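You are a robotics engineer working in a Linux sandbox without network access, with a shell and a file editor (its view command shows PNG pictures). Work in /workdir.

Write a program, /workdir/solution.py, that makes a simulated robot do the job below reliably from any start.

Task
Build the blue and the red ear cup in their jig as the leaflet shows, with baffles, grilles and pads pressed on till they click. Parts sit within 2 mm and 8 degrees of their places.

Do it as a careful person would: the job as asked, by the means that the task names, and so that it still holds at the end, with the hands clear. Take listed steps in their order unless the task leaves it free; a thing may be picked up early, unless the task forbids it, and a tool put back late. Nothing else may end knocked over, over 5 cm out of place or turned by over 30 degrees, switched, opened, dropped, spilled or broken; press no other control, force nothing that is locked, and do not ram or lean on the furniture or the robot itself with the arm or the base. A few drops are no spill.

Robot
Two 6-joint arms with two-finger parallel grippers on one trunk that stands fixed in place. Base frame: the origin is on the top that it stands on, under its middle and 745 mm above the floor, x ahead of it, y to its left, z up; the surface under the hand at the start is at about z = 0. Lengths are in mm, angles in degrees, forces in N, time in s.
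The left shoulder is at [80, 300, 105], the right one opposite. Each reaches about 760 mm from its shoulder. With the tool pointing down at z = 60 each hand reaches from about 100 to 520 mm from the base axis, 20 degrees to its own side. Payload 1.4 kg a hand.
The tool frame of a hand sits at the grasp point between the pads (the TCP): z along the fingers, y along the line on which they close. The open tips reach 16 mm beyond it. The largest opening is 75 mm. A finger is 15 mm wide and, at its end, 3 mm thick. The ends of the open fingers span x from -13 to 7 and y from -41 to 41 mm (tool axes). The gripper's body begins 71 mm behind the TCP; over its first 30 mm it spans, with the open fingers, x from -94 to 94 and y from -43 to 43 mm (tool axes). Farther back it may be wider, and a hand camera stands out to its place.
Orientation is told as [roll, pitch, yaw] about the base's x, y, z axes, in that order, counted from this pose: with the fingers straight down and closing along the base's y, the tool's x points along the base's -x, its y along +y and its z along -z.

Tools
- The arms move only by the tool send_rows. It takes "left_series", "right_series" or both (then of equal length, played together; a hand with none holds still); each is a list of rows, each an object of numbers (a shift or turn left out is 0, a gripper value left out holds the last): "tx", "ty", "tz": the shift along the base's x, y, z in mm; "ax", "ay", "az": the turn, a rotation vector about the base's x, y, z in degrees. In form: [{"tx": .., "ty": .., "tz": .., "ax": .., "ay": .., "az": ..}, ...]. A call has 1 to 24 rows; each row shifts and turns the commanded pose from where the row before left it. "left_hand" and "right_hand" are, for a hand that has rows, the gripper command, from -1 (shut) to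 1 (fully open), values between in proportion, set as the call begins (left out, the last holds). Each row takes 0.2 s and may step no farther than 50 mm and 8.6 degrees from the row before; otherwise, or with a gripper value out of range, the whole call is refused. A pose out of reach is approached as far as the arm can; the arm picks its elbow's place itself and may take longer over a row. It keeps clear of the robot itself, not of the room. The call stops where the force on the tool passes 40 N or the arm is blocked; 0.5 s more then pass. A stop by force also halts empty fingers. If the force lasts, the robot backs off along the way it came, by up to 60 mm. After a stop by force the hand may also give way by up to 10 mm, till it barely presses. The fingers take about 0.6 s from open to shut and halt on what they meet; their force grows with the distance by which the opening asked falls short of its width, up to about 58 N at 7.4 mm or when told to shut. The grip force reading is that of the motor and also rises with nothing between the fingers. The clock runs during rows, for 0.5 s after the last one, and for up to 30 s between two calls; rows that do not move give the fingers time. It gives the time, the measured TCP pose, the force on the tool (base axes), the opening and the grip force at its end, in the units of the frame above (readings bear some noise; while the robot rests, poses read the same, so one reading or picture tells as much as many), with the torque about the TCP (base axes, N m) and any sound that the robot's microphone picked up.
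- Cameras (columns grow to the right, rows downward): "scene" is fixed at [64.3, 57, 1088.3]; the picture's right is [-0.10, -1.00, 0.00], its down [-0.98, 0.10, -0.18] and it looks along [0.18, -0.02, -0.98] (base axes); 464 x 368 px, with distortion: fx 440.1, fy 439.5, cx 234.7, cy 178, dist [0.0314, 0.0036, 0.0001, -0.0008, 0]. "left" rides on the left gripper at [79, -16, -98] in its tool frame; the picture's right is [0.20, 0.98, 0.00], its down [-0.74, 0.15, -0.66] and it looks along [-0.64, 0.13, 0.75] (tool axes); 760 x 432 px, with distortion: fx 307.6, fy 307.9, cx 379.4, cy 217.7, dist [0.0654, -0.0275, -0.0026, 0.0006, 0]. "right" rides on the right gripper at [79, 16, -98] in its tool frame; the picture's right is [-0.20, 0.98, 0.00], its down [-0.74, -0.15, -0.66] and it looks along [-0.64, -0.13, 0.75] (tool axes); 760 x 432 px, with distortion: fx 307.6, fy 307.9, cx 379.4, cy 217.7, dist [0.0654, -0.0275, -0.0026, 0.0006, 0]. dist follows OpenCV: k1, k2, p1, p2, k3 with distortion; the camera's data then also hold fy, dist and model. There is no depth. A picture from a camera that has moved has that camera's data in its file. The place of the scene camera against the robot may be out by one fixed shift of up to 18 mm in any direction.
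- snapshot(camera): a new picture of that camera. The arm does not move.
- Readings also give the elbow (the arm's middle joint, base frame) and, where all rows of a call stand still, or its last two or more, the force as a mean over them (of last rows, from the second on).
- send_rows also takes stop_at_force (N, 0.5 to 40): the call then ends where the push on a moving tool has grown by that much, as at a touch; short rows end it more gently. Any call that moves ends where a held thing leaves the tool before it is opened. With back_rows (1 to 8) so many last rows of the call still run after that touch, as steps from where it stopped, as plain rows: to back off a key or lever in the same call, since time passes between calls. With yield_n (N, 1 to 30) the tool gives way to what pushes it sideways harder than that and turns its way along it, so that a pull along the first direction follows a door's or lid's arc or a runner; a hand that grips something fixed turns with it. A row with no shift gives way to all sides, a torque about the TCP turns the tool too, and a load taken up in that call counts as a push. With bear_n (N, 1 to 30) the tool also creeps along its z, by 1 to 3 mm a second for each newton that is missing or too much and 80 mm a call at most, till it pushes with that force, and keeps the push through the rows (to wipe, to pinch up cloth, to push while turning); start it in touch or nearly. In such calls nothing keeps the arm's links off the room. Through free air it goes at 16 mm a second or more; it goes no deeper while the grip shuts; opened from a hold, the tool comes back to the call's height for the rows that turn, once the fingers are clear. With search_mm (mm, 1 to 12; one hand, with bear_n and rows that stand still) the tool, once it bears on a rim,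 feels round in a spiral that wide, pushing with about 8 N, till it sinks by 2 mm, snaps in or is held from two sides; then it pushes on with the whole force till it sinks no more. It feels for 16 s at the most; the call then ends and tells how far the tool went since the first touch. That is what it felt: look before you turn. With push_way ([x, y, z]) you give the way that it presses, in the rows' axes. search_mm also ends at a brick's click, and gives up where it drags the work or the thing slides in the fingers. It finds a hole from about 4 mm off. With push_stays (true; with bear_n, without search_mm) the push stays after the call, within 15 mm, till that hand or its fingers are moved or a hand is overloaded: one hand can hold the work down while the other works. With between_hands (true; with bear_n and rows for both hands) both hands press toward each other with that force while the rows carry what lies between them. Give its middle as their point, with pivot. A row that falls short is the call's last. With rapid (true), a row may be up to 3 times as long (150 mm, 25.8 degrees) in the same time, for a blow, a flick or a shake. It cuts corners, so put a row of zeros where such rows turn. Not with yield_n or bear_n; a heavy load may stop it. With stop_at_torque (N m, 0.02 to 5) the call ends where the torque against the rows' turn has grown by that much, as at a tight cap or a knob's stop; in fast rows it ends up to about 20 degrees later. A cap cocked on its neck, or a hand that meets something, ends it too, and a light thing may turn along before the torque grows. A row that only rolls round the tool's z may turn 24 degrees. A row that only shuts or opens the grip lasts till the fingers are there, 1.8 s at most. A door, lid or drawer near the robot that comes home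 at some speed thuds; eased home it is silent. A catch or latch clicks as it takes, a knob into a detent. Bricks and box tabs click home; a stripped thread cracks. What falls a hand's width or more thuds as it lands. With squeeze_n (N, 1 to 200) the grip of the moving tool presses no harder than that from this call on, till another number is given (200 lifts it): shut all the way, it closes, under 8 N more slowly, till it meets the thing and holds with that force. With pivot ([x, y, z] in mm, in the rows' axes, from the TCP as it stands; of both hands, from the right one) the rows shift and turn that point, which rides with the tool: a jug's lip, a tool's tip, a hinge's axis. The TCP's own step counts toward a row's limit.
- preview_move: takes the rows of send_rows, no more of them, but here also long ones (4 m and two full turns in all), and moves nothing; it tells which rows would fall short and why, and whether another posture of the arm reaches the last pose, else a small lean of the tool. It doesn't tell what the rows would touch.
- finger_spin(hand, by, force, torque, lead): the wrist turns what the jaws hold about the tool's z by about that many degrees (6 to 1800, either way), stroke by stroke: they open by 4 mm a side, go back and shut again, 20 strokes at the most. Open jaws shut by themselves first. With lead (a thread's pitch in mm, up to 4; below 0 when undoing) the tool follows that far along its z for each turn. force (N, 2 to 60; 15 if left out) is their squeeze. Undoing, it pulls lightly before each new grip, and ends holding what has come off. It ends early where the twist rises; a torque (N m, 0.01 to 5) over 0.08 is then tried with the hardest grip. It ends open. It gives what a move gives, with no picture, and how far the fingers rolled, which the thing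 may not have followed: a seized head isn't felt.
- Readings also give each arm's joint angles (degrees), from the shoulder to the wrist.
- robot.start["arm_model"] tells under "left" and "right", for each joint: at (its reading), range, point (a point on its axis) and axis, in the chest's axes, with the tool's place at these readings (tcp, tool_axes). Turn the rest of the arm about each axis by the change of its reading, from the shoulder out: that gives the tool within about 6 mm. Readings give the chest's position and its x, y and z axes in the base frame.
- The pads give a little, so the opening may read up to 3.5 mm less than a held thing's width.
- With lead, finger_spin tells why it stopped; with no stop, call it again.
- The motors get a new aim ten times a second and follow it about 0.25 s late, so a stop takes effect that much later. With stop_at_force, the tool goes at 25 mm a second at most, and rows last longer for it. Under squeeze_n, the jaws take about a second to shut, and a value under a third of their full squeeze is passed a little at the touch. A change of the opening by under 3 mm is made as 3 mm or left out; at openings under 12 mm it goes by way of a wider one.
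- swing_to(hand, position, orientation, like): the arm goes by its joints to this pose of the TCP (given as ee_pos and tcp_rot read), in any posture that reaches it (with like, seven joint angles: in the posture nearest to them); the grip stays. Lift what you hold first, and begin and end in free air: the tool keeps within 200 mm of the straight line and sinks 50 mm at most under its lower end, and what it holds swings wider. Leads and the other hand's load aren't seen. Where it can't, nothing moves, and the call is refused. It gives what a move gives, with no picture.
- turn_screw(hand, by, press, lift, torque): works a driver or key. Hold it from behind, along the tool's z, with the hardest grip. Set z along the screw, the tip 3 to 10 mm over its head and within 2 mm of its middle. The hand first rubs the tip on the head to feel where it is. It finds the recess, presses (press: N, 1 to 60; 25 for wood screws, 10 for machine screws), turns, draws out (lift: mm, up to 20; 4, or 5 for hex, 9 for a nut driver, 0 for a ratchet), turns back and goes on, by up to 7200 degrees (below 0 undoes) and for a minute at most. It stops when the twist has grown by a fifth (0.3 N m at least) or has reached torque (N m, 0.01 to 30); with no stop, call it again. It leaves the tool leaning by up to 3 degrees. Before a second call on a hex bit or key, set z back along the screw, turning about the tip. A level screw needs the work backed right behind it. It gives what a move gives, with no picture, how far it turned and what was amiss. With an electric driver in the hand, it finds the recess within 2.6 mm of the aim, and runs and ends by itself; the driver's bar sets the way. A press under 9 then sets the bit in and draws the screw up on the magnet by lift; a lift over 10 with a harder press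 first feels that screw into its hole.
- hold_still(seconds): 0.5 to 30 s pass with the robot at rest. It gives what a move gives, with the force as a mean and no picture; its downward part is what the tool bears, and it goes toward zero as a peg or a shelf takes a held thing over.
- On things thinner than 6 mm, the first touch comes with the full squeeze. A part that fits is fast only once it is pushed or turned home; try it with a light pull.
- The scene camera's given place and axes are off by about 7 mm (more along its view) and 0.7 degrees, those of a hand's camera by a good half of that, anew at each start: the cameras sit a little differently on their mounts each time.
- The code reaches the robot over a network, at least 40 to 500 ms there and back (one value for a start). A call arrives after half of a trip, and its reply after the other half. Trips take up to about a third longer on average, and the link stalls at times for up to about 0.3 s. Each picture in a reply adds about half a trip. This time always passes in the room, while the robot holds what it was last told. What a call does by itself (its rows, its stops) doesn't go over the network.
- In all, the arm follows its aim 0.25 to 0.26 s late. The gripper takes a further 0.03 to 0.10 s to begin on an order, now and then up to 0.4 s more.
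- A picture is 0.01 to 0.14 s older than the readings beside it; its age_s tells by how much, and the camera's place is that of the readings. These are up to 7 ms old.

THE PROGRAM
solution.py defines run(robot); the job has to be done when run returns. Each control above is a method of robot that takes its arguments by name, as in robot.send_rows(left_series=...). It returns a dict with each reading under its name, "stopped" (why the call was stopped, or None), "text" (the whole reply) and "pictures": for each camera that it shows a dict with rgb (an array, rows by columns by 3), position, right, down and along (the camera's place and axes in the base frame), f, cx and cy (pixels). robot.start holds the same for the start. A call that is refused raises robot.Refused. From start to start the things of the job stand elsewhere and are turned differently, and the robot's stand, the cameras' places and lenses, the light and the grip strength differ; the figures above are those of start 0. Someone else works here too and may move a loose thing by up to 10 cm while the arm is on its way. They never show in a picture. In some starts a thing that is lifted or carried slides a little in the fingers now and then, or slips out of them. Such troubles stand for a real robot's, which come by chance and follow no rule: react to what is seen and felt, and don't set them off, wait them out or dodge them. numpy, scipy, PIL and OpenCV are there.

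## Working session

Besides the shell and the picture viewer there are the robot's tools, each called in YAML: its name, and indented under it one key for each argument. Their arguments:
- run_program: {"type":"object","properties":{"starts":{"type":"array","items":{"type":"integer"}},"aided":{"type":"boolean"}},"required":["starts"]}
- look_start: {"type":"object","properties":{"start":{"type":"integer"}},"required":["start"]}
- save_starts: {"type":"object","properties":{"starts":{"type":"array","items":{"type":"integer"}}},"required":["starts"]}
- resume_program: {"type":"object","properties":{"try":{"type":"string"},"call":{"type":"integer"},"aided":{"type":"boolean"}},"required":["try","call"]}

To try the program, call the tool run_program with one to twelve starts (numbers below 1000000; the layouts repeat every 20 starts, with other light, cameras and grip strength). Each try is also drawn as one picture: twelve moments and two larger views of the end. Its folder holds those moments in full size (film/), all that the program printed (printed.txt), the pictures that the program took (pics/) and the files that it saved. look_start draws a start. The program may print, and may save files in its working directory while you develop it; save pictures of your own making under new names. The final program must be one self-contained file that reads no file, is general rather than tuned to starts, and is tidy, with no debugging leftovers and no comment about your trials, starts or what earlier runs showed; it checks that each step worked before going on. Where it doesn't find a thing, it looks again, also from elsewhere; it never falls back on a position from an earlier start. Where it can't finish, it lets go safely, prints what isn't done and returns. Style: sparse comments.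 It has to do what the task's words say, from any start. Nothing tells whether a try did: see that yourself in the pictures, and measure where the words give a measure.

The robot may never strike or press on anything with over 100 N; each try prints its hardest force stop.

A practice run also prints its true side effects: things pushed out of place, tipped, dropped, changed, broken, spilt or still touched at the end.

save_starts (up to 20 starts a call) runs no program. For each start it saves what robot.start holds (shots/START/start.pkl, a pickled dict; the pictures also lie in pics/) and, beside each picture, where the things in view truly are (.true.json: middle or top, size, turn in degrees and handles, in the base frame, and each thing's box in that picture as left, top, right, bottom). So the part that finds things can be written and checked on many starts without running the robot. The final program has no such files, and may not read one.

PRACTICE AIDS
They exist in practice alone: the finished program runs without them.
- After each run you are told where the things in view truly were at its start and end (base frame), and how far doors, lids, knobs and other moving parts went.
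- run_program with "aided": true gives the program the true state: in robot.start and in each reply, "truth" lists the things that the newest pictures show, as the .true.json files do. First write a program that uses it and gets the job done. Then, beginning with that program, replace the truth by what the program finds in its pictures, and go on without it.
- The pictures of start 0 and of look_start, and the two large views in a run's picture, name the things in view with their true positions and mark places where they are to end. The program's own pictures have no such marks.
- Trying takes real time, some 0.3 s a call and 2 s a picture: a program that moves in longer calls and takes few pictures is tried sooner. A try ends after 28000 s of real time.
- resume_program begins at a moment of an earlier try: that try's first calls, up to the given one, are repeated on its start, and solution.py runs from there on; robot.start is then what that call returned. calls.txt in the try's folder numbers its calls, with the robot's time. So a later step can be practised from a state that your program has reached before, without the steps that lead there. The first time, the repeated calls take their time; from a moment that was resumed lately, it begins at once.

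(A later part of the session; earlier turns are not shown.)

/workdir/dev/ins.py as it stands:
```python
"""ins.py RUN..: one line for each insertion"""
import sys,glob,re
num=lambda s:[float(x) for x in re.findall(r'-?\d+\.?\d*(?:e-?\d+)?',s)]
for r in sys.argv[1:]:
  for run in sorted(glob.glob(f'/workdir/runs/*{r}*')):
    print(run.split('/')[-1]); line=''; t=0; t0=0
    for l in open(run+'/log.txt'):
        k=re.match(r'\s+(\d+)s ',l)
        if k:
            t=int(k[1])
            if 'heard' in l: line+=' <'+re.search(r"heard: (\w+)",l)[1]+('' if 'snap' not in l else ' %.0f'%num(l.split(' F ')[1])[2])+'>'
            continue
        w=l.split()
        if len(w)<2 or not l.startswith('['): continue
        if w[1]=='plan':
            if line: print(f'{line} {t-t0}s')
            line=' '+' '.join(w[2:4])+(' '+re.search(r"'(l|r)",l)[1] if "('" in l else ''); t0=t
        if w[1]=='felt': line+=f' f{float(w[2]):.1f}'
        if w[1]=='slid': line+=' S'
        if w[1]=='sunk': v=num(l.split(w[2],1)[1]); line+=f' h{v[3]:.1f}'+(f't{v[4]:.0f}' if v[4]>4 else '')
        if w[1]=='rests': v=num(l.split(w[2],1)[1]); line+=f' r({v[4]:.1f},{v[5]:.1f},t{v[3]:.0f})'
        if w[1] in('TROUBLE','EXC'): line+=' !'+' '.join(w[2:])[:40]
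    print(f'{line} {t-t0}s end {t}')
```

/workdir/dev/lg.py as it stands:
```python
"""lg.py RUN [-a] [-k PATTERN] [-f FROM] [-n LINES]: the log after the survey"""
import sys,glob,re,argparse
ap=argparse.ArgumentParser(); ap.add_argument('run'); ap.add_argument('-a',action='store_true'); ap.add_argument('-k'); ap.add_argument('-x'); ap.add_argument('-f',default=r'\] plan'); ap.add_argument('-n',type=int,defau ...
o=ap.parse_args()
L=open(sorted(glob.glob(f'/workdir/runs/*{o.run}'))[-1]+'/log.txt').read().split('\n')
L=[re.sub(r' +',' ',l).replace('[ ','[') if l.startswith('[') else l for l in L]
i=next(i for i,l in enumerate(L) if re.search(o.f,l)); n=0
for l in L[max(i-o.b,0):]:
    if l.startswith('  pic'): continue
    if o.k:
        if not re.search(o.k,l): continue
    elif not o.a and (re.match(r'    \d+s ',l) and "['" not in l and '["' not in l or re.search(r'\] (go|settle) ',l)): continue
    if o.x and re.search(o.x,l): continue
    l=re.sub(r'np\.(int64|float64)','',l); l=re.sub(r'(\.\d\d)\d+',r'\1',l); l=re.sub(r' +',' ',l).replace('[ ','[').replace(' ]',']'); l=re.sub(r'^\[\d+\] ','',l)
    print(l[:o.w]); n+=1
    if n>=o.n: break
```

run_program:
  starts: [63,97,67,69,71,73,74,75]
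  aided: true

```text
start 63: the program ran to its end; ended at 1528 s after 1046 calls; force stops 0; side effects: none; picture: runs/038_start63/film.png
truly, at the start (base frame, mm): lamp lens middle [392.0, 460.0, 5.0], turned 14.0 degrees; speaker driver middle [415.0, 26.0, 6.0], turned 36.0 degrees; cup shell middle [440.0, -70.0, 12.0], turned -174.0 degrees; lamp lens middle [96.0, -122.0, 5.0], turned -168.0 degrees; round lamp board middle [448.0, -135.0, 7.0], turned -159.0 degrees; speaker driver middle [357.0, -67.0, 6.0], turned -108.0 degrees; baffle ring middle [399.0, 360.0, 18.0], turned -90.0 degrees; speaker grille middle [317.0, 365.0, 16.0], turned -90.0 degrees; ear pad middle [372.0, 249.0, 14.0], turned -155.0 degrees; baffle ring middle [400.0, -331.0, 18.0], turned -95.0 degrees; speaker grille middle [315.0, -267.0, 12.0], turned -84.0 degrees; ear pad middle [600.0, -214.0, 8.0], turned -29.0 degrees; leaflet middle [622.0, 74.0, 133.0], turned -94.0 degrees; small driver carton middle [657.0, -455.0, 50.0], turned -95.0 degrees; small pad carton middle [657.0, 495.0, 50.0], turned -92.0 degrees
truly, at the end (base frame, mm): cup shell middle [296.0, 67.0, 20.0], turned 0.0 degrees; cup shell middle [297.0, -38.0, 20.0], turned 172.0 degrees; baffle ring middle [296.0, 67.0, 33.0], turned -148.0 degrees; speaker grille middle [296.0, 67.0, 41.0], turned -149.0 degrees; ear pad middle [296.0, 67.0, 46.0], turned 174.0 degrees; baffle ring middle [297.0, -38.0, 33.0], turned -51.0 degrees; speaker grille middle [297.0, -38.0, 41.0], turned -121.0 degrees; ear pad middle [297.0, -38.0, 46.0], turned -40.0 degrees; small driver carton middle [657.0, -455.0, 50.0], turned -95.0 degrees
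Trying again: a driver is not where it was
Both cups are built.

start 97: the program ran to its end; ended at 1829 s after 1505 calls; force stops 0; side effects: none; picture: runs/038_start97/film.png
truly, at the start (base frame, mm): cup shell middle [236.0, -58.0, 19.0], turned -20.0 degrees; lamp lens middle [247.0, 301.0, 11.0], turned 43.0 degrees; speaker driver middle [73.0, 166.0, 6.0], turned 141.0 degrees; cup shell middle [360.0, 20.0, 12.0], turned -167.0 degrees; lamp lens middle [424.0, -324.0, 5.0], turned -91.0 degrees; round lamp board middle [216.0, 80.0, 15.0], turned -135.0 degrees; speaker driver middle [366.0, 108.0, 6.0], turned -79.0 degrees; baffle ring middle [349.0, 411.0, 18.0], turned -89.0 degrees; speaker grille middle [267.0, 415.0, 16.0], turned -90.0 degrees; ear pad middle [323.0, 326.0, 14.0], turned -143.0 degrees; baffle ring middle [348.0, -279.0, 18.0], turned -93.0 degrees; speaker grille middle [291.0, -190.0, 10.0], turned -94.0 degrees; ear pad middle [414.0, -192.0, 12.0], turned -176.0 degrees; leaflet middle [535.0, 118.0, 133.0], turned -98.0 degrees; small driver carton middle [607.0, -405.0, 50.0], turned -95.0 degrees; small pad carton middle [607.0, 545.0, 50.0], turned -92.0 degrees
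truly, at the end (base frame, mm): cup shell middle [247.0, 116.0, 20.0], turned 12.0 degrees; round lamp board middle [247.0, 117.0, 21.0], turned -100.0 degrees; speaker driver middle [73.0, 166.0, 6.0], turned 141.0 degrees; cup shell middle [357.0, -396.0, 12.0], turned 100.0 degrees; round lamp board middle [355.0, -397.0, 14.0], turned 176.0 degrees; speaker driver middle [366.0, 108.0, 6.0], turned -79.0 degrees; baffle ring middle [247.0, 116.0, 33.0], turned -147.0 degrees; speaker grille middle [267.0, 415.0, 16.0], turned -90.0 degrees; ear pad middle [323.0, 326.0, 14.0], turned -143.0 degrees; baffle ring middle [357.0, -397.0, 26.0], turned -113.0 degrees; speaker grille middle [291.0, -190.0, 10.0], turned -94.0 degrees; ear pad middle [414.0, -192.0, 12.0], turned -176.0 degrees; small driver carton middle [607.0, -405.0, 50.0], turned -95.0 degrees; small pad carton middle [607.0, 545.0, 50.0], turned -92.0 degrees; leaflet middle [535.0, 118.0, 133.0], turned -98.0 degrees
Trying again: a baffle does not go into the red cup
Trying again: no baffle was found for the red cup
Trying again: no baffle was found for the red cup
Trying again: no baffle was found for the red cup
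Trying again: no baffle was found for the red cup
Trying again: no baffle was found for the red cup
Trying again: no baffle was found for the red cup
EXC

start 67: the program ran to its end; ended at 1489 s after 1327 calls; force stops 0; side effects: none; picture: runs/038_start67/film.png
truly, at the start (base frame, mm): cup shell middle [462.0, 224.0, 15.0], turned -27.0 degrees; lamp lens middle [391.0, 20.0, 5.0], turned -7.0 degrees; round lamp board middle [432.0, 119.0, 7.0], turned 48.0 degrees; speaker driver middle [255.0, 180.0, 9.0], turned -82.0 degrees; cup shell middle [245.0, -89.0, 12.0], turned -146.0 degrees; lamp lens middle [469.0, -129.0, 5.0], turned 105.0 degrees; round lamp board middle [173.0, -214.0, 7.0], turned -18.0 degrees; speaker driver middle [417.0, -59.0, 6.0], turned 140.0 degrees; baffle ring middle [398.0, 409.0, 18.0], turned -88.0 degrees; speaker grille middle [317.0, 415.0, 16.0], turned -90.0 degrees; ear pad middle [423.0, 317.0, 14.0], turned 16.0 degrees; baffle ring middle [399.0, -280.0, 18.0], turned -90.0 degrees; speaker grille middle [379.0, -199.0, 10.0], turned -117.0 degrees; ear pad middle [195.0, 50.0, 8.0], turned 81.0 degrees; small driver carton middle [657.0, -405.0, 50.0], turned -95.0 degrees; leaflet middle [618.0, 26.0, 133.0], turned -91.0 degrees
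truly, at the end (base frame, mm): cup shell middle [280.0, 511.0, 12.0], turned 122.0 degrees; round lamp board middle [279.0, 509.0, 14.0], turned 174.0 degrees; speaker driver middle [255.0, 180.0, 9.0], turned -82.0 degrees; cup shell middle [296.0, 13.0, 20.0], turned -137.0 degrees; round lamp board middle [296.0, 12.0, 21.0], turned 90.0 degrees; speaker driver middle [417.0, -59.0, 6.0], turned 140.0 degrees; baffle ring middle [280.0, 511.0, 26.0], turned -61.0 degrees; speaker grille middle [317.0, 415.0, 16.0], turned -90.0 degrees; ear pad middle [423.0, 317.0, 14.0], turned 16.0 degrees; baffle ring middle [399.0, -280.0, 18.0], turned -90.0 degrees; speaker grille middle [379.0, -199.0, 10.0], turned -117.0 degrees; ear pad middle [195.0, 50.0, 8.0], turned 81.0 degrees; small driver carton middle [657.0, -405.0, 50.0], turned -95.0 degrees
Trying again: a baffle does not go into the blue cup
Trying again: no baffle was found for the blue cup
Trying again: no baffle was found for the blue cup
Trying again: no baffle was found for the blue cup
Trying again: no baffle was found for the blue cup
Trying again: no baffle was found for the blue cup
Trying again: no baffle was found for the blue cup
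EXC

start 69: the program ran to its end; ended at 1829 s after 1375 calls; force stops 1, the hardest at 40 N; side effects: none; picture: runs/038_start69/film.png
truly, at the start (base frame, mm): cup shell middle [364.0, 336.0, 18.0], turned 55.0 degrees; lamp lens middle [429.0, 133.0, 5.0], turned -83.0 degrees; round lamp board middle [487.0, 478.0, 7.0], turned 23.0 degrees; speaker driver middle [293.0, 227.0, 11.0], turned -138.0 degrees; cup shell middle [237.0, -290.0, 12.0], turned -28.0 degrees; lamp lens middle [219.0, -44.0, 5.0], turned -111.0 degrees; round lamp board middle [131.0, -111.0, 7.0], turned 3.0 degrees; speaker driver middle [379.0, -360.0, 6.0], turned -52.0 degrees; baffle ring middle [399.0, 460.0, 18.0], turned -90.0 degrees; speaker grille middle [317.0, 465.0, 16.0], turned -90.0 degrees; ear pad middle [183.0, 291.0, 8.0], turned 68.0 degrees; baffle ring middle [399.0, -230.0, 18.0], turned -90.0 degrees; speaker grille middle [317.0, -235.0, 16.0], turned -90.0 degrees; ear pad middle [364.0, 39.0, 13.0], turned 2.0 degrees; leaflet middle [587.0, 175.0, 133.0], turned -85.0 degrees; small driver carton middle [657.0, -355.0, 50.0], turned -95.0 degrees
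truly, at the end (base frame, mm): cup shell middle [296.0, 167.0, 20.0], turned 6.0 degrees; speaker driver middle [191.0, 21.0, 6.0], turned 71.0 degrees; cup shell middle [214.0, -59.0, 12.0], turned -26.0 degrees; speaker driver middle [379.0, -360.0, 6.0], turned -52.0 degrees; baffle ring middle [296.0, 167.0, 33.0], turned -151.0 degrees; speaker grille middle [317.0, 465.0, 16.0], turned -90.0 degrees; ear pad middle [183.0, 291.0, 8.0], turned 68.0 degrees; baffle ring middle [214.0, -59.0, 26.0], turned -44.0 degrees; speaker grille middle [317.0, -235.0, 16.0], turned -90.0 degrees; ear pad middle [218.0, 563.0, 8.0], turned 78.0 degrees; small driver carton middle [657.0, -355.0, 50.0], turned -95.0 degrees; leaflet middle [587.0, 175.0, 133.0], turned -85.0 degrees
Trying again: there is no clear way to a board
Trying again: a baffle does not go into the red cup
Trying again: no baffle was found for the red cup
Trying again: no baffle was found for the red cup
Trying again: no baffle was found for the red cup
Trying again: no baffle was found for the red cup
Trying again: no baffle was found for the red cup
EXC

start 71: the program ran to its end; ended at 1488 s after 1374 calls; force stops 0; side effects: none; picture: runs/038_start71/film.png
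truly, at the start (base frame, mm): cup shell middle [422.0, 87.0, 12.0], turned 37.0 degrees; lamp lens middle [267.0, 453.0, 8.0], turned -11.0 degrees; speaker driver middle [239.0, 129.0, 10.0], turned 141.0 degrees; cup shell middle [517.0, -268.0, 12.0], turned 2.0 degrees; lamp lens middle [432.0, -356.0, 5.0], turned 1.0 degrees; round lamp board middle [216.0, -342.0, 7.0], turned 143.0 degrees; speaker driver middle [261.0, -15.0, 14.0], turned 76.0 degrees; baffle ring middle [399.0, 410.0, 18.0], turned -90.0 degrees; speaker grille middle [317.0, 415.0, 16.0], turned -90.0 degrees; ear pad middle [354.0, 320.0, 14.0], turned 13.0 degrees; baffle ring middle [399.0, -280.0, 18.0], turned -90.0 degrees; speaker grille middle [317.0, -285.0, 16.0], turned -90.0 degrees; ear pad middle [326.0, -149.0, 14.0], turned 103.0 degrees; small driver carton middle [657.0, -405.0, 50.0], turned -95.0 degrees; leaflet middle [589.0, 40.0, 133.0], turned -92.0 degrees; small pad carton middle [657.0, 545.0, 50.0], turned -92.0 degrees
truly, at the end (base frame, mm): cup shell middle [305.0, 504.0, 12.0], turned -164.0 degrees; round lamp board middle [302.0, 503.0, 14.0], turned 26.0 degrees; speaker driver middle [166.0, 9.0, 6.0], turned 75.0 degrees; cup shell middle [296.0, 12.0, 20.0], turned 68.0 degrees; round lamp board middle [296.0, 12.0, 21.0], turned 89.0 degrees; speaker driver middle [355.0, -381.0, 6.0], turned 15.0 degrees; baffle ring middle [305.0, 504.0, 26.0], turned -35.0 degrees; speaker grille middle [317.0, 415.0, 16.0], turned -90.0 degrees; ear pad middle [354.0, 320.0, 14.0], turned 13.0 degrees; baffle ring middle [399.0, -280.0, 18.0], turned -90.0 degrees; speaker grille middle [317.0, -285.0, 16.0], turned -90.0 degrees; ear pad middle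 [326.0, -149.0, 14.0], turned 103.0 degrees; small pad carton middle [657.0, 545.0, 50.0], turned -92.0 degrees; small driver carton middle [657.0, -405.0, 50.0], turned -95.0 degrees
Trying again: a baffle does not go into the blue cup
Trying again: a baffle is not where it was
Trying again: no baffle was found for the blue cup
Trying again: a baffle is not where it was
Trying again: a baffle is not where it was
Trying again: a baffle sits badly in the fingers
Trying again: a baffle is not where it was
EXC

start 73: the program ran to its end; ended at 1778 s after 1311 calls; force stops 0; side effects: none; picture: runs/038_start73/film.png
truly, at the start (base frame, mm): cup shell middle [199.0, 376.0, 12.0], turned 88.0 degrees; lamp lens middle [403.0, -12.0, 5.0], turned 2.0 degrees; round lamp board middle [288.0, -70.0, 15.0], turned -14.0 degrees; speaker driver middle [262.0, 186.0, 9.0], turned 9.0 degrees; cup shell middle [587.0, -249.0, 12.0], turned 85.0 degrees; lamp lens middle [313.0, 155.0, 11.0], turned 83.0 degrees; round lamp board middle [440.0, -125.0, 7.0], turned 72.0 degrees; speaker driver middle [514.0, -206.0, 6.0], turned 154.0 degrees; baffle ring middle [399.0, 310.0, 18.0], turned -90.0 degrees; speaker grille middle [317.0, 315.0, 16.0], turned -90.0 degrees; ear pad middle [430.0, 49.0, 8.0], turned 94.0 degrees; baffle ring middle [399.0, -380.0, 18.0], turned -90.0 degrees; speaker grille middle [317.0, -385.0, 16.0], turned -90.0 degrees; ear pad middle [425.0, -508.0, 8.0], turned -119.0 degrees; leaflet middle [600.0, 71.0, 133.0], turned -96.0 degrees; small pad carton middle [657.0, 445.0, 50.0], turned -92.0 degrees
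truly, at the end (base frame, mm): cup shell middle [337.0, 440.0, 12.0], turned 166.0 degrees; round lamp board middle [296.0, -88.0, 21.0], turned 89.0 degrees; speaker driver middle [262.0, 186.0, 9.0], turned 9.0 degrees; cup shell middle [297.0, -88.0, 20.0], turned 126.0 degrees; speaker driver middle [514.0, -206.0, 6.0], turned 154.0 degrees; baffle ring middle [337.0, 440.0, 26.0], turned -63.0 degrees; speaker grille middle [317.0, 315.0, 16.0], turned -90.0 degrees; ear pad middle [430.0, 49.0, 8.0], turned 94.0 degrees; baffle ring middle [399.0, -380.0, 18.0], turned -90.0 degrees; speaker grille middle [317.0, -385.0, 16.0], turned -90.0 degrees; ear pad middle [425.0, -508.0, 8.0], turned -119.0 degrees; small pad carton middle [657.0, 445.0, 50.0], turned -92.0 degrees; small driver carton middle [657.0, -505.0, 50.0], turned -95.0 degrees
Trying again: a baffle does not go into the blue cup
Trying again: no baffle was found for the blue cup
Trying again: no baffle was found for the blue cup
Trying again: no baffle was found for the blue cup
Trying again: no baffle was found for the blue cup
Trying again: no baffle was found for the blue cup
Trying again: no baffle was found for the blue cup
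EXC

start 74: the program ran to its end; ended at 1625 s after 1627 calls; force stops 0; side effects: none; picture: runs/038_start74/film.png
truly, at the start (base frame, mm): cup shell middle [450.0, 134.0, 17.0], turned -7.0 degrees; lamp lens middle [386.0, 250.0, 11.0], turned 21.0 degrees; round lamp board middle [166.0, 320.0, 7.0], turned -106.0 degrees; speaker driver middle [132.0, 207.0, 6.0], turned -21.0 degrees; cup shell middle [452.0, -26.0, 12.0], turned 61.0 degrees; lamp lens middle [199.0, -134.0, 5.0], turned 133.0 degrees; round lamp board middle [417.0, -137.0, 7.0], turned 70.0 degrees; speaker driver middle [468.0, 60.0, 6.0], turned -82.0 degrees; baffle ring middle [399.0, 310.0, 18.0], turned -90.0 degrees; speaker grille middle [317.0, 315.0, 16.0], turned -90.0 degrees; ear pad middle [385.0, 430.0, 8.0], turned 56.0 degrees; baffle ring middle [399.0, -380.0, 18.0], turned -90.0 degrees; speaker grille middle [319.0, -326.0, 12.0], turned -87.0 degrees; ear pad middle [240.0, -57.0, 15.0], turned 121.0 degrees; small pad carton middle [657.0, 445.0, 50.0], turned -92.0 degrees; leaflet middle [619.0, -68.0, 133.0], turned -87.0 degrees
truly, at the end (base frame, mm): cup shell middle [301.0, 412.0, 12.0], turned 138.0 degrees; round lamp board middle [299.0, 410.0, 14.0], turned 170.0 degrees; speaker driver middle [132.0, 207.0, 6.0], turned -21.0 degrees; cup shell middle [296.0, -87.0, 20.0], turned 103.0 degrees; round lamp board middle [295.0, -88.0, 21.0], turned 90.0 degrees; speaker driver middle [468.0, 60.0, 6.0], turned -82.0 degrees; baffle ring middle [301.0, 411.0, 26.0], turned -76.0 degrees; speaker grille middle [317.0, 315.0, 16.0], turned -90.0 degrees; ear pad middle [385.0, 430.0, 8.0], turned 56.0 degrees;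 baffle ring middle [399.0, -380.0, 18.0], turned -90.0 degrees; speaker grille middle [319.0, -326.0, 12.0], turned -87.0 degrees; ear pad middle [160.0, -10.0, 8.0], turned 178.0 degrees; small pad carton middle [657.0, 445.0, 50.0], turned -92.0 degrees; small driver carton middle [657.0, -505.0, 50.0], turned -95.0 degrees
Trying again: a board is not where it was
Trying again: a baffle does not go into the blue cup
Trying again: no baffle was found for the blue cup
Trying again: no baffle was found for the blue cup
Trying again: no baffle was found for the blue cup
Trying again: no baffle was found for the blue cup
Trying again: no baffle was found for the blue cup
EXC

start 75: the program ran to its end; ended at 1384 s after 1175 calls; force stops 0; side effects: none; picture: runs/038_start75/film.png
truly, at the start (base frame, mm): cup shell middle [282.0, 179.0, 18.0], turned 7.0 degrees; lamp lens middle [350.0, -58.0, 5.0], turned -98.0 degrees; round lamp board middle [421.0, 132.0, 7.0], turned -90.0 degrees; speaker driver middle [297.0, 107.0, 14.0], turned 25.0 degrees; cup shell middle [439.0, 44.0, 12.0], turned -41.0 degrees; lamp lens middle [357.0, 38.0, 9.0], turned 87.0 degrees; round lamp board middle [469.0, -34.0, 7.0], turned 136.0 degrees; speaker driver middle [289.0, -47.0, 10.0], turned 177.0 degrees; baffle ring middle [399.0, 410.0, 18.0], turned -90.0 degrees; speaker grille middle [317.0, 415.0, 16.0], turned -90.0 degrees; ear pad middle [358.0, 321.0, 14.0], turned -48.0 degrees; baffle ring middle [399.0, -280.0, 18.0], turned -90.0 degrees; speaker grille middle [317.0, -285.0, 16.0], turned -90.0 degrees; ear pad middle [462.0, -188.0, 12.0], turned 97.0 degrees; small driver carton middle [657.0, -405.0, 50.0], turned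 -95.0 degrees; leaflet middle [613.0, 34.0, 133.0], turned -92.0 degrees
truly, at the end (base frame, mm): cup shell middle [296.0, 117.0, 20.0], turned 45.0 degrees; cup shell middle [296.0, 13.0, 20.0], turned -92.0 degrees; baffle ring middle [296.0, 117.0, 33.0], turned -139.0 degrees; speaker grille middle [296.0, 117.0, 41.0], turned -160.0 degrees; ear pad middle [296.0, 117.0, 46.0], turned -85.0 degrees; baffle ring middle [296.0, 13.0, 33.0], turned -37.0 degrees; speaker grille middle [296.0, 13.0, 41.0], turned -37.0 degrees; ear pad middle [296.0, 13.0, 46.0], turned -178.0 degrees; small driver carton middle [657.0, -405.0, 50.0], turned -95.0 degrees
Trying again: the fingers caught on something by a driver
Trying again: a lens is not where it was
Both cups are built.
```

```bash
cd /workdir; python dev/ins.py 038 | grep -E "038|baffle|grille|pad" | cut -c1-200; python dev/lg.py 038_start67 -f "plan baffle blue" -x "held|anchor|sight shell" -n 70 -w 200
```

```text
038_start63
 baffle blue l f-2.0 h2.8 S h1.3 r(-0.2,0.9,t2) <snap 28> r(-0.5,2.1,t0) 107s
 baffle red r S f-3.6 h0.9 r(0.4,0.7,t0) <snap 16> r(0.5,-0.2,t0) 75s
 grille blue l f0.5 h1.6 r(0.0,1.3,t0) <snap 23> r(-0.0,0.8,t0) 73s
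 grille red r f-0.7 h1.9 r(-0.1,1.5,t0) <snap 29> r(0.1,1.3,t0) 95s
 pad blue l S f-1.1 S S h1.9 r(0.2,1.8,t0) <snap 29> r(0.2,1.3,t0) 128s
 pad red r 0s
 aside pad r 63s
 pad red r S f-1.8 S h-0.1 r(0.2,1.3,t0) <snap 28> r(0.4,0.7,t1) 89s end 1528
038_start67
 baffle blue l f-1.4 h4.2 h4.1 h4.0 h4.2 f-0.5 h3.9 h3.6 h3.8 h3.8 h3.6 f-0.6 h3.5 h3.4 h3.8 h3.5 h3.9 !a baffle does not go into the blue cup !no baffle was found for the blue cup !no baffle was foun
038_start69
 aside pad l 60s
 baffle blue l S f-1.6 h3.8 h3.8 h3.9 h3.9 f2.8 h1.7 r(-0.3,1.1,t0) <snap 22> r(-0.3,-2.1,t0) 139s
 baffle red r f-2.1 h3.5 h3.5 h3.3 h3.4 f-0.9 h3.5 h3.7 h3.1 h3.3 h3.5 f-0.8 h3.5 h3.2 h3.1 h3.2 h3.1 !a baffle does not go into the red cup !no baffle was found for the red cup !no baffle was found f
038_start71
 baffle blue l f-1.7 h3.9 h4.3 h4.2 h4.0 f-0.6 h3.5 h3.3 h3.6 h3.6 S h3.3 f-1.4 h2.9 f-1.4 h4.0 h4.2 h4.2 h4.3 !a baffle does not go into the blue cup 470s
 baffle blue l !a baffle is not where it was !no baffle was found for the blue cup 276s
 baffle blue l !a baffle is not where it was 22s
 baffle blue l !a baffle is not where it was 22s
 baffle blue l S !a baffle sits badly in the fingers 150s
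 baffle blue l !a baffle is not where it was !Traceback (most recent call last): 12s end 1488
038_start73
 baffle blue l f-1.2 h3.7 h3.6 h3.7 h3.7 f0.1 h3.7 h3.9 h3.9 h3.7 h3.7 f-0.5 h3.8 h3.7 h3.6 h3.6 h3.7 !a baffle does not go into the blue cup !no baffle was found for the blue cup !no baffle was found
038_start74
 aside pad r S 26s
 baffle blue l S f-1.3 h3.5 h3.5 h3.4 h3.1 f-1.1 h4.0 h4.0 h3.9 h3.8 h4.2 f-0.7 h4.9 h4.8 h4.7 h4.5 h4.7 !a baffle does not go into the blue cup !no baffle was found for the blue cup !no baffle was fo
038_start75
 baffle blue l S f-2.0 h2.9 h2.9 S h1.4 r(0.1,-0.0,t2) <snap 23> r(-0.0,-0.3,t0) 108s
 baffle red r f-2.8 h3.7 h2.6 r(0.3,1.7,t0) <snap 22> r(-0.2,2.4,t0) 83s
 grille blue l f1.8 h0.5 r(0.3,1.4,t0) <snap 30> r(0.0,0.7,t0) 79s
 grille red r f0.6 h2.1 r(0.0,1.0,t0) <snap 21> r(0.1,0.7,t0) 70s
 pad blue l S f-4.9 h1.3 r(-0.1,0.1,t1) <snap 23> r(-0.0,-0.4,t0) 77s
 pad red r f-0.5 h2.0 r(0.8,1.0,t0) <snap 23> r(0.0,0.8,t0) 90s end 1384
038_start97
 baffle blue l S f-1.8 h3.3 h3.2 S h2.8 f0.2 h3.1 f-0.1 h3.0 h3.2 S h2.7 r(0.2,2.3,t0) <snap 30> r(-0.2,0.7,t0) 223s
 baffle red r S f-2.3 h4.1 h4.1 h3.9 h4.1 f-0.1 h4.1 h3.9 h4.0 h4.2 h4.3 f-0.2 h4.0 h4.1 h3.9 h4.2 h4.3 !a baffle does not go into the red cup !no baffle was found for the red cup !no baffle was found
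plan baffle blue [399. 409. 18.] 1.7 ('left', (15), 4)
 sight baffle pic 101 agr 0.85 at [398.8 409.2 18.6] tilt 1.7 moved [0. 0.4 0.5] TRUE [398.0, 409.0, 18.0] t0 y-88.0
 sight grille pic 101 agr 1.00 at [316.3 415.3 16.] tilt 0.4 moved [-1. -0.2 -0.2] TRUE [317.0, 415.0, 16.0] t0 y-90.0
 sight baffle pic 102 agr 0.82 at [399.3 409.4 19.] tilt 1.7 moved [0.5 0.2 0.4] TRUE [398.0, 409.0, 18.0] t0 y-88.0
 sight baffle pic 102 agr 0.79 at [398.4 409.1 20.2] tilt 0.7 moved [1.8 0.8 -1.4] TRUE [398.0, 409.0, 18.0] t0 y-88.0
 sight baffle pic 102 agr 0.64 at [401. 410.2 16.6] tilt 3.5 moved [0.1 -0. 1.] TRUE [398.0, 409.0, 18.0] t0 y-88.0
miss [-0.1 0.3 -0.2 -0.1 0.4 0.1]
gripped baffle 56 54.5
 sight baffle pic 103 agr 0.89 at [399. 409.8 39.2] tilt 1.3 moved [0.1 0.2 0.4] TRUE [398.0, 410.0, 38.0] t1 y-87.0
 sight baffle pic 103 agr 0.90 at [398.8 409.7 39.4] tilt 1.5 moved [-0.1 0.2 0.6] TRUE [398.0, 410.0, 38.0] t1 y-87.0
 sight baffle pic 104 agr 0.84 at [298.2 111.7 58.8] tilt 0.2 moved [-0. 0. -0.2] TRUE [297.0, 114.0, 59.0] t2 y-141.0
 sight baffle pic 104 agr 0.83 at [298.1 111.7 58.8] tilt 0.4 moved [-0.1 0.1 -0.1] TRUE [297.0, 114.0, 59.0] t2 y-141.0
 sight baffle pic 105 agr 0.92 at [296.8 114.6 41.5] tilt 0.5 moved [-0. 0.1 0.1] TRUE [296.0, 116.0, 42.0] t1 y-141.0
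 sight baffle pic 105 agr 0.92 at [296.8 114.6 41.5] tilt 0.7 moved [-0. 0.1 0.1] TRUE [296.0, 116.0, 42.0] t1 y-141.0
dipped 4.21 [-3.2 2.4 1.4]
dipped 0.14 [-4.6 3.5 4.1]
 sight baffle pic 106 agr 0.88 at [297.7 120.4 35.7] tilt 1.0 moved [0.1 -0.1 -0.] TRUE [297.0, 122.0, 37.0] t2 y-140.0
 sight baffle pic 106 agr 0.88 at [297.7 120.4 35.7] tilt 1.2 moved [0.1 -0. -0.] TRUE [297.0, 122.0, 37.0] t2 y-140.0
felt -1.38 1.0 [0.7 4.6 2.9] [0.55 -0.3 -0.78]
 sight baffle pic 107 agr 0.95 at [297.6 115.4 39.3] tilt 0.2 moved [0.4 -0.2 -0.4] TRUE [298.0, 118.0, 39.0] t1 y-141.0
 sight baffle pic 107 agr 0.93 at [297.9 115.2 38.8] tilt 0.6 moved [0.8 -0.4 -0.9] TRUE [298.0, 118.0, 39.0] t1 y-141.0
aim [0. 0. -0.] [-0.3 0.07 0.] 6.8 0.4
dipped 2.4 [-3.3 1.8 3.]
dipped 0.31 [-5.3 2.2 4.3]
 sight baffle pic 108 agr 0.83 at [296.5 117.4 37.2] tilt 0.7 moved [-0.3 0.4 0.1] TRUE [297.0, 118.0, 36.0] t2 y-141.0
 sight baffle pic 108 agr 0.83 at [296.5 117.3 37.] tilt 0.3 moved [-0.2 0.4 -0.] TRUE [297.0, 118.0, 36.0] t2 y-141.0
sunk baffle 0 [-0.16 1.03 4.18] 1.0
 sight baffle pic 109 agr 0.84 at [297.3 116. 39.5] tilt 0.5 moved [-0.3 0.4 0.1] TRUE [298.0, 117.0, 39.0] t2 y-141.0
 sight baffle pic 109 agr 0.86 at [297.3 116. 39.5] tilt 0.2 moved [-0.3 0.4 0.] TRUE [298.0, 117.0, 39.0] t2 y-141.0
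aim [0. 0. -0.] [0.17 0.03 0.] 6.59 0.8
dipped 2.09 [-2.8 2.1 3.4]
dipped 0.33 [-4.7 3.1 3.6]
 sight baffle pic 110 agr 0.85 at [297. 116.7 37.1] tilt 1.0 moved [-0.3 0.4 0.1] TRUE [298.0, 118.0, 36.0] t2 y-141.0
 sight baffle pic 110 agr 0.83 at [297.1 116.7 37.] tilt 0.6 moved [-0.2 0.4 0.] TRUE [298.0, 118.0, 36.0] t2 y-141.0
sunk baffle 1 [0.45 0.34 4.1] 1.4
 sight baffle pic 111 agr 0.84 at [296.7 116. 39.3] tilt 0.9 moved [-0.3 0.5 0.1] TRUE [297.0, 117.0, 38.0] t2 y-140.0
 sight baffle pic 111 agr 0.83 at [296.7 116. 39.2] tilt 0.7 moved [-0.3 0.4 0.1] TRUE [297.0, 117.0, 38.0] t2 y-140.0
aim [-0.5 0.3 0.] [0.15 -0.35 0.] 6.24 1.2
dipped 2.05 [-4.9 3.3 2.8]
dipped -0.08 [-4.4 2. 4.]
 sight baffle pic 112 agr 0.82 at [296.4 116.2 37.] tilt 1.7 moved [-0.4 0.5 0.2] TRUE [297.0, 117.0, 36.0] t3 y-140.0
 sight baffle pic 112 agr 0.83 at [296.4 116.3 37.1] tilt 1.6 moved [-0.4 0.5 0.2] TRUE [297.0, 117.0, 36.0] t3 y-140.0
sunk baffle 2 [-0.14 -0.13 3.95] 2.0
 sight baffle pic 113 agr 0.85 at [297.8 115.5 39.3] tilt 1.3 moved [-0.4 0.4 0.1] TRUE [298.0, 116.0, 38.0] t2 y-140.0
 sight baffle pic 113 agr 0.85 at [297.9 115.5 39.3] tilt 1.0 moved [-0.3 0.4 0.] TRUE [298.0, 116.0, 38.0] t2 y-140.0
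aim [0.5 -0.3 -0.] [0.23 -0.18 0.] 6.36 1.6
dipped 1.7 [-3.8 2.7 2.]
dipped 0.25 [-4.1 2.6 4.4]
 sight baffle pic 114 agr 0.83 at [296.9 116.2 37.3] tilt 2.0 moved [-0.4 0.5 0.2] TRUE [298.0, 117.0, 36.0] t3 y-140.0
 sight baffle pic 114 agr 0.82 at [296.9 116.2 37.3] tilt 1.8 moved [-0.4 0.5 0.2] TRUE [298.0, 117.0, 36.0] t3 y-140.0
sunk baffle 3 [0.33 -0.22 4.19] 2.4
dipped 3.21 [-2.8 1.2 2.2]
dipped 0.26 [-4.6 2.4 4.9]
 sight baffle pic 115 agr 0.86 at [295.5 115.3 36.6] tilt 0.9 moved [-0.3 0.4 -0.] TRUE [296.0, 116.0, 36.0] t2 y-141.0
 sight baffle pic 115 agr 0.87 at [295.6 115.2 36.5] tilt 0.8 moved [-0.2 0.3 -0.2] TRUE [296.0, 116.0, 36.0] t2 y-141.0
felt -0.51 0.9 [-1.1 -1. 3.8] [0.55 -0.3 -0.78]
 sight baffle pic 116 agr 0.85 at [297. 115.6 39.1] tilt 0.7 moved [-0.3 0.3 -0.1] TRUE [297.0, 116.0, 38.0] t1 y-142.0
 sight baffle pic 116 agr 0.87 at [297.2 115.5 38.8] tilt 0.7 moved [-0.1 0.2 -0.4] TRUE [297.0, 116.0, 38.0] t1 y-142.0
aim [0. 0. -0.] [-0.02 -0.27 0.] 6.27 0.8
dipped 2.18 [-2.3 1.8 1.6]
dipped 0.22 [-4.7 2.2 4.8]
 sight baffle pic 117 agr 0.85 at [296.7 115.8 36.7] tilt 0.9 moved [-0.3 0.3 -0.1] TRUE [297.0, 116.0, 36.0] t2 y-142.0
 sight baffle pic 117 agr 0.87 at [296.8 115.8 36.7] tilt 0.7 moved [-0.2 0.3 -0.2] TRUE [297.0, 116.0, 36.0] t2 y-142.0
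sunk baffle 4 [0.11 -0.39 3.92] 0.9
 sight baffle pic 118 agr 0.83 at [297.1 116.5 39.] tilt 0.8 moved [-0.3 0.3 -0.1] TRUE [298.0, 117.0, 38.0] t2 y-143.0
 sight baffle pic 118 agr 0.83 at [297.1 116.4 38.9] tilt 0.7 moved [-0.2 0.3 -0.2] TRUE [298.0, 117.0, 38.0] t2 y-143.0
aim [0.3 0.5 -0.] [-0.24 0.07 0.] 6.17 1.0
dipped 2.23 [-5.1 3.2 2.8]
dipped 0.2 [-3.9 2. 3.6]
 sight baffle pic 119 agr 0.84 at [296.7 116.8 36.5] tilt 1.3 moved [-0.3 0.4 -0.] TRUE [297.0, 118.0, 36.0] t2 y-143.0
```

```bash
cd /workdir; for s in 67 73 74; do echo == $s; python dev/lg.py 038_start$s -f "plan baffle blue" -k "sight shell|sunk|felt|TROUBLE|heard" -n 75 -w 200 | awk '/sight shell/{printf "%s/%s ", $6, $(NF-2) $(NF-1); next} {print "\n" $0}' | cut -c1-170 | grep -v '^$' | head -48; done
```

```text
== 67
0.85/20.0]t0 0.86/20.0]t0 0.71/20.0]t1 
felt -1.38 1.0 [0.7 4.6 2.9] [0.55 -0.3 -0.78]
0.41/20.0]t0 0.56/21.0]t2 
sunk baffle 0 [-0.16 1.03 4.18] 1.0
0.31/23.0]t2 0.51/21.0]t2 
sunk baffle 1 [0.45 0.34 4.1] 1.4
0.47/22.0]t2 0.51/21.0]t2 
sunk baffle 2 [-0.14 -0.13 3.95] 2.0
0.38/23.0]t2 0.47/21.0]t2 
sunk baffle 3 [0.33 -0.22 4.19] 2.4
0.56/20.0]t1 
felt -0.51 0.9 [-1.1 -1. 3.8] [0.55 -0.3 -0.78]
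0.43/23.0]t2 0.46/20.0]t1 
sunk baffle 4 [0.11 -0.39 3.92] 0.9
0.52/23.0]t1 0.60/20.0]t1 
sunk baffle 5 [0.14 0.55 3.65] 1.4
0.36/23.0]t1 0.52/20.0]t1 
sunk baffle 6 [0.03 0.04 3.82] 2.1
0.62/23.0]t1 0.63/20.0]t1 
sunk baffle 7 [-0.89 0.57 3.76] 3.1
0.35/22.0]t1 0.36/22.0]t1 0.34/23.0]t1 0.46/20.0]t1 
sunk baffle 8 [0.71 -0.49 3.57] 3.2
0.58/20.0]t1 
felt -0.55 1.1 [-1.1 -0.9 3.8] [0.55 -0.29 -0.78]
0.44/23.0]t1 0.41/20.0]t0 
sunk baffle 9 [-0.15 -0.7 3.49] 1.7
0.55/22.0]t1 0.60/20.0]t0 
sunk baffle 10 [-0.08 0.44 3.41] 2.3
0.45/23.0]t1 0.43/23.0]t1 0.52/20.0]t1 
sunk baffle 11 [-0.03 -0.5 3.75] 2.2
0.45/23.0]t1 0.46/23.0]t1 0.43/23.0]t1 0.45/23.0]t1 0.52/20.0]t1 
sunk baffle 12 [0.73 0.31 3.5] 3.2
0.47/23.0]t1 0.49/24.0]t1 0.47/23.0]t2 0.46/23.0]t2 0.49/20.0]t1 
sunk baffle 13 [-0.66 -0.37 3.94] 4.0
TROUBLE a baffle does not go into the blue cup
TROUBLE no baffle was found for the blue cup
TROUBLE no baffle was found for the blue cup
TROUBLE no baffle was found for the blue cup
TROUBLE no baffle was found for the blue cup
TROUBLE no baffle was found for the blue cup
TROUBLE no baffle was found for the blue cup
 trace("TROUBLE", trouble) # DEV
== 73
0.85/20.0]t0 0.54/20.0]t0 0.58/20.0]t0 
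felt -1.19 0.7 [-3.6 -2.2 3.] [0.48 -0.37 -0.8]
0.68/20.0]t0 0.78/20.0]t0 
sunk baffle 0 [-0.26 0.09 3.67] 0.8
0.79/20.0]t0 0.79/20.0]t0 0.79/20.0]t0 
sunk baffle 1 [-0.08 0.25 3.64] 1.4
0.44/20.0]t0 0.58/20.0]t0 0.76/20.0]t0 0.71/20.0]t0 
sunk baffle 2 [-0.51 0.57 3.74] 2.1
0.67/20.0]t0 0.68/20.0]t0 
sunk baffle 3 [-0.44 0.51 3.68] 2.2
0.84/20.0]t0 
felt 0.05 0.3 [-2. -2.2 4.1] [0.48 -0.38 -0.79]
0.69/20.0]t0 0.68/20.0]t0 0.75/20.0]t0 
sunk baffle 4 [-0.25 0.24 3.69] 1.1
0.74/20.0]t0 0.60/20.0]t0 
sunk baffle 5 [-0.1 0.34 3.85] 1.4
0.33/21.0]t1 0.57/20.0]t1 
sunk baffle 6 [-0.57 -0.25 3.87] 1.4
0.80/23.0]t1 0.55/23.0]t1 0.51/23.0]t1 0.84/20.0]t1 
sunk baffle 7 [-0.8 1.19 3.73] 1.7
0.44/23.0]t1 0.51/20.0]t1 
sunk baffle 8 [0.48 -0.31 3.68] 1.8
0.49/20.0]t1 
felt -0.54 1.0 [-1.3 -0.8 3.8] [0.49 -0.37 -0.79]
0.62/21.0]t2 0.61/21.0]t1 
sunk baffle 9 [-0.51 -0.01 3.78] 0.8
0.61/23.0]t2 0.59/23.0]t2 0.60/23.0]t2 0.65/22.0]t2 0.88/21.0]t1 
sunk baffle 10 [-0.93 0.81 3.72] 0.9
0.54/23.0]t2 0.52/23.0]t2 0.56/21.0]t1 
sunk baffle 11 [0.34 -0.76 3.59] 0.8
0.52/23.0]t2 0.61/21.0]t2 
sunk baffle 12 [0.25 0.38 3.63] 1.3
0.56/22.0]t1 0.51/20.0]t1 
sunk baffle 13 [-1.3 0.03 3.67] 1.5
TROUBLE a baffle does not go into the blue cup
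TROUBLE no baffle was found for the blue cup
TROUBLE no baffle was found for the blue cup
TROUBLE no baffle was found for the blue cup
TROUBLE no baffle was found for the blue cup
TROUBLE no baffle was found for the blue cup
TROUBLE no baffle was found for the blue cup
 trace("TROUBLE", trouble) # DEV
== 74
0.89/20.0]t0 0.81/20.0]t0 0.69/20.0]t1 
felt -1.3 0.7 [1.8 2.9 2.8] [0.47 -0.39 -0.79]
0.50/20.0]t0 0.39/20.0]t0 0.26/21.0]t2 
sunk baffle 0 [-0.69 -0.48 3.54] 1.3
0.49/22.0]t3 0.34/23.0]t3 0.36/23.0]t3 0.38/21.0]t2 
sunk baffle 1 [-0.32 -0.55 3.51] 1.3
0.35/24.0]t3 0.78/21.0]t2 
sunk baffle 2 [-0.89 0.37 3.41] 1.8
0.35/24.0]t3 0.37/23.0]t2 0.69/21.0]t2 
sunk baffle 3 [-0.76 0.19 3.15] 2.3
0.31/21.0]t1 
felt -1.1 0.9 [-3.3 -1.8 3.1] [0.47 -0.39 -0.79]
0.33/23.0]t1 0.27/23.0]t1 0.34/23.0]t1 0.27/23.0]t1 0.55/20.0]t1 
sunk baffle 4 [-1.68 0.37 4.02] 1.3
0.30/23.0]t1 0.27/23.0]t1 0.36/23.0]t1 0.31/23.0]t1 0.86/20.0]t1 
sunk baffle 5 [-1.52 0.84 4.02] 1.8
0.27/22.0]t1 0.48/20.0]t1 
sunk baffle 6 [-1.75 0.49 3.94] 2.1
0.22/22.0]t1 0.69/20.0]t1 
sunk baffle 7 [-1.65 0.65 3.83] 2.1
0.28/23.0]t2 0.25/23.0]t1 0.26/23.0]t2 0.35/23.0]t2 0.89/21.0]t2 
sunk baffle 8 [-1.49 1.08 4.24] 1.0
0.36/20.0]t0 
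felt -0.66 1.4 [-3.3 -0.1 3.8] [0.48 -0.38 -0.79]
0.34/22.0]t1 0.31/22.0]t2 0.30/22.0]t2 0.25/22.0]t2 0.88/21.0]t1 
sunk baffle 9 [-1.89 1.27 4.89] 0.8
0.25/22.0]t2 0.31/22.0]t1 0.24/22.0]t1 0.31/22.0]t1 0.71/21.0]t1 
sunk baffle 10 [-1.68 1.76 4.81] 1.1
0.30/23.0]t2 0.27/22.0]t2 0.24/22.0]t2 0.21/22.0]t2 0.89/21.0]t1 
sunk baffle 11 [-1.8 1.03 4.71] 1.4
0.20/22.0]t2 0.28/22.0]t2 0.17/23.0]t2 0.21/22.0]t2 0.48/21.0]t1 
sunk baffle 12 [-1.54 1.64 4.53] 1.8
0.32/22.0]t2 0.16/22.0]t2 0.22/22.0]t2 
```

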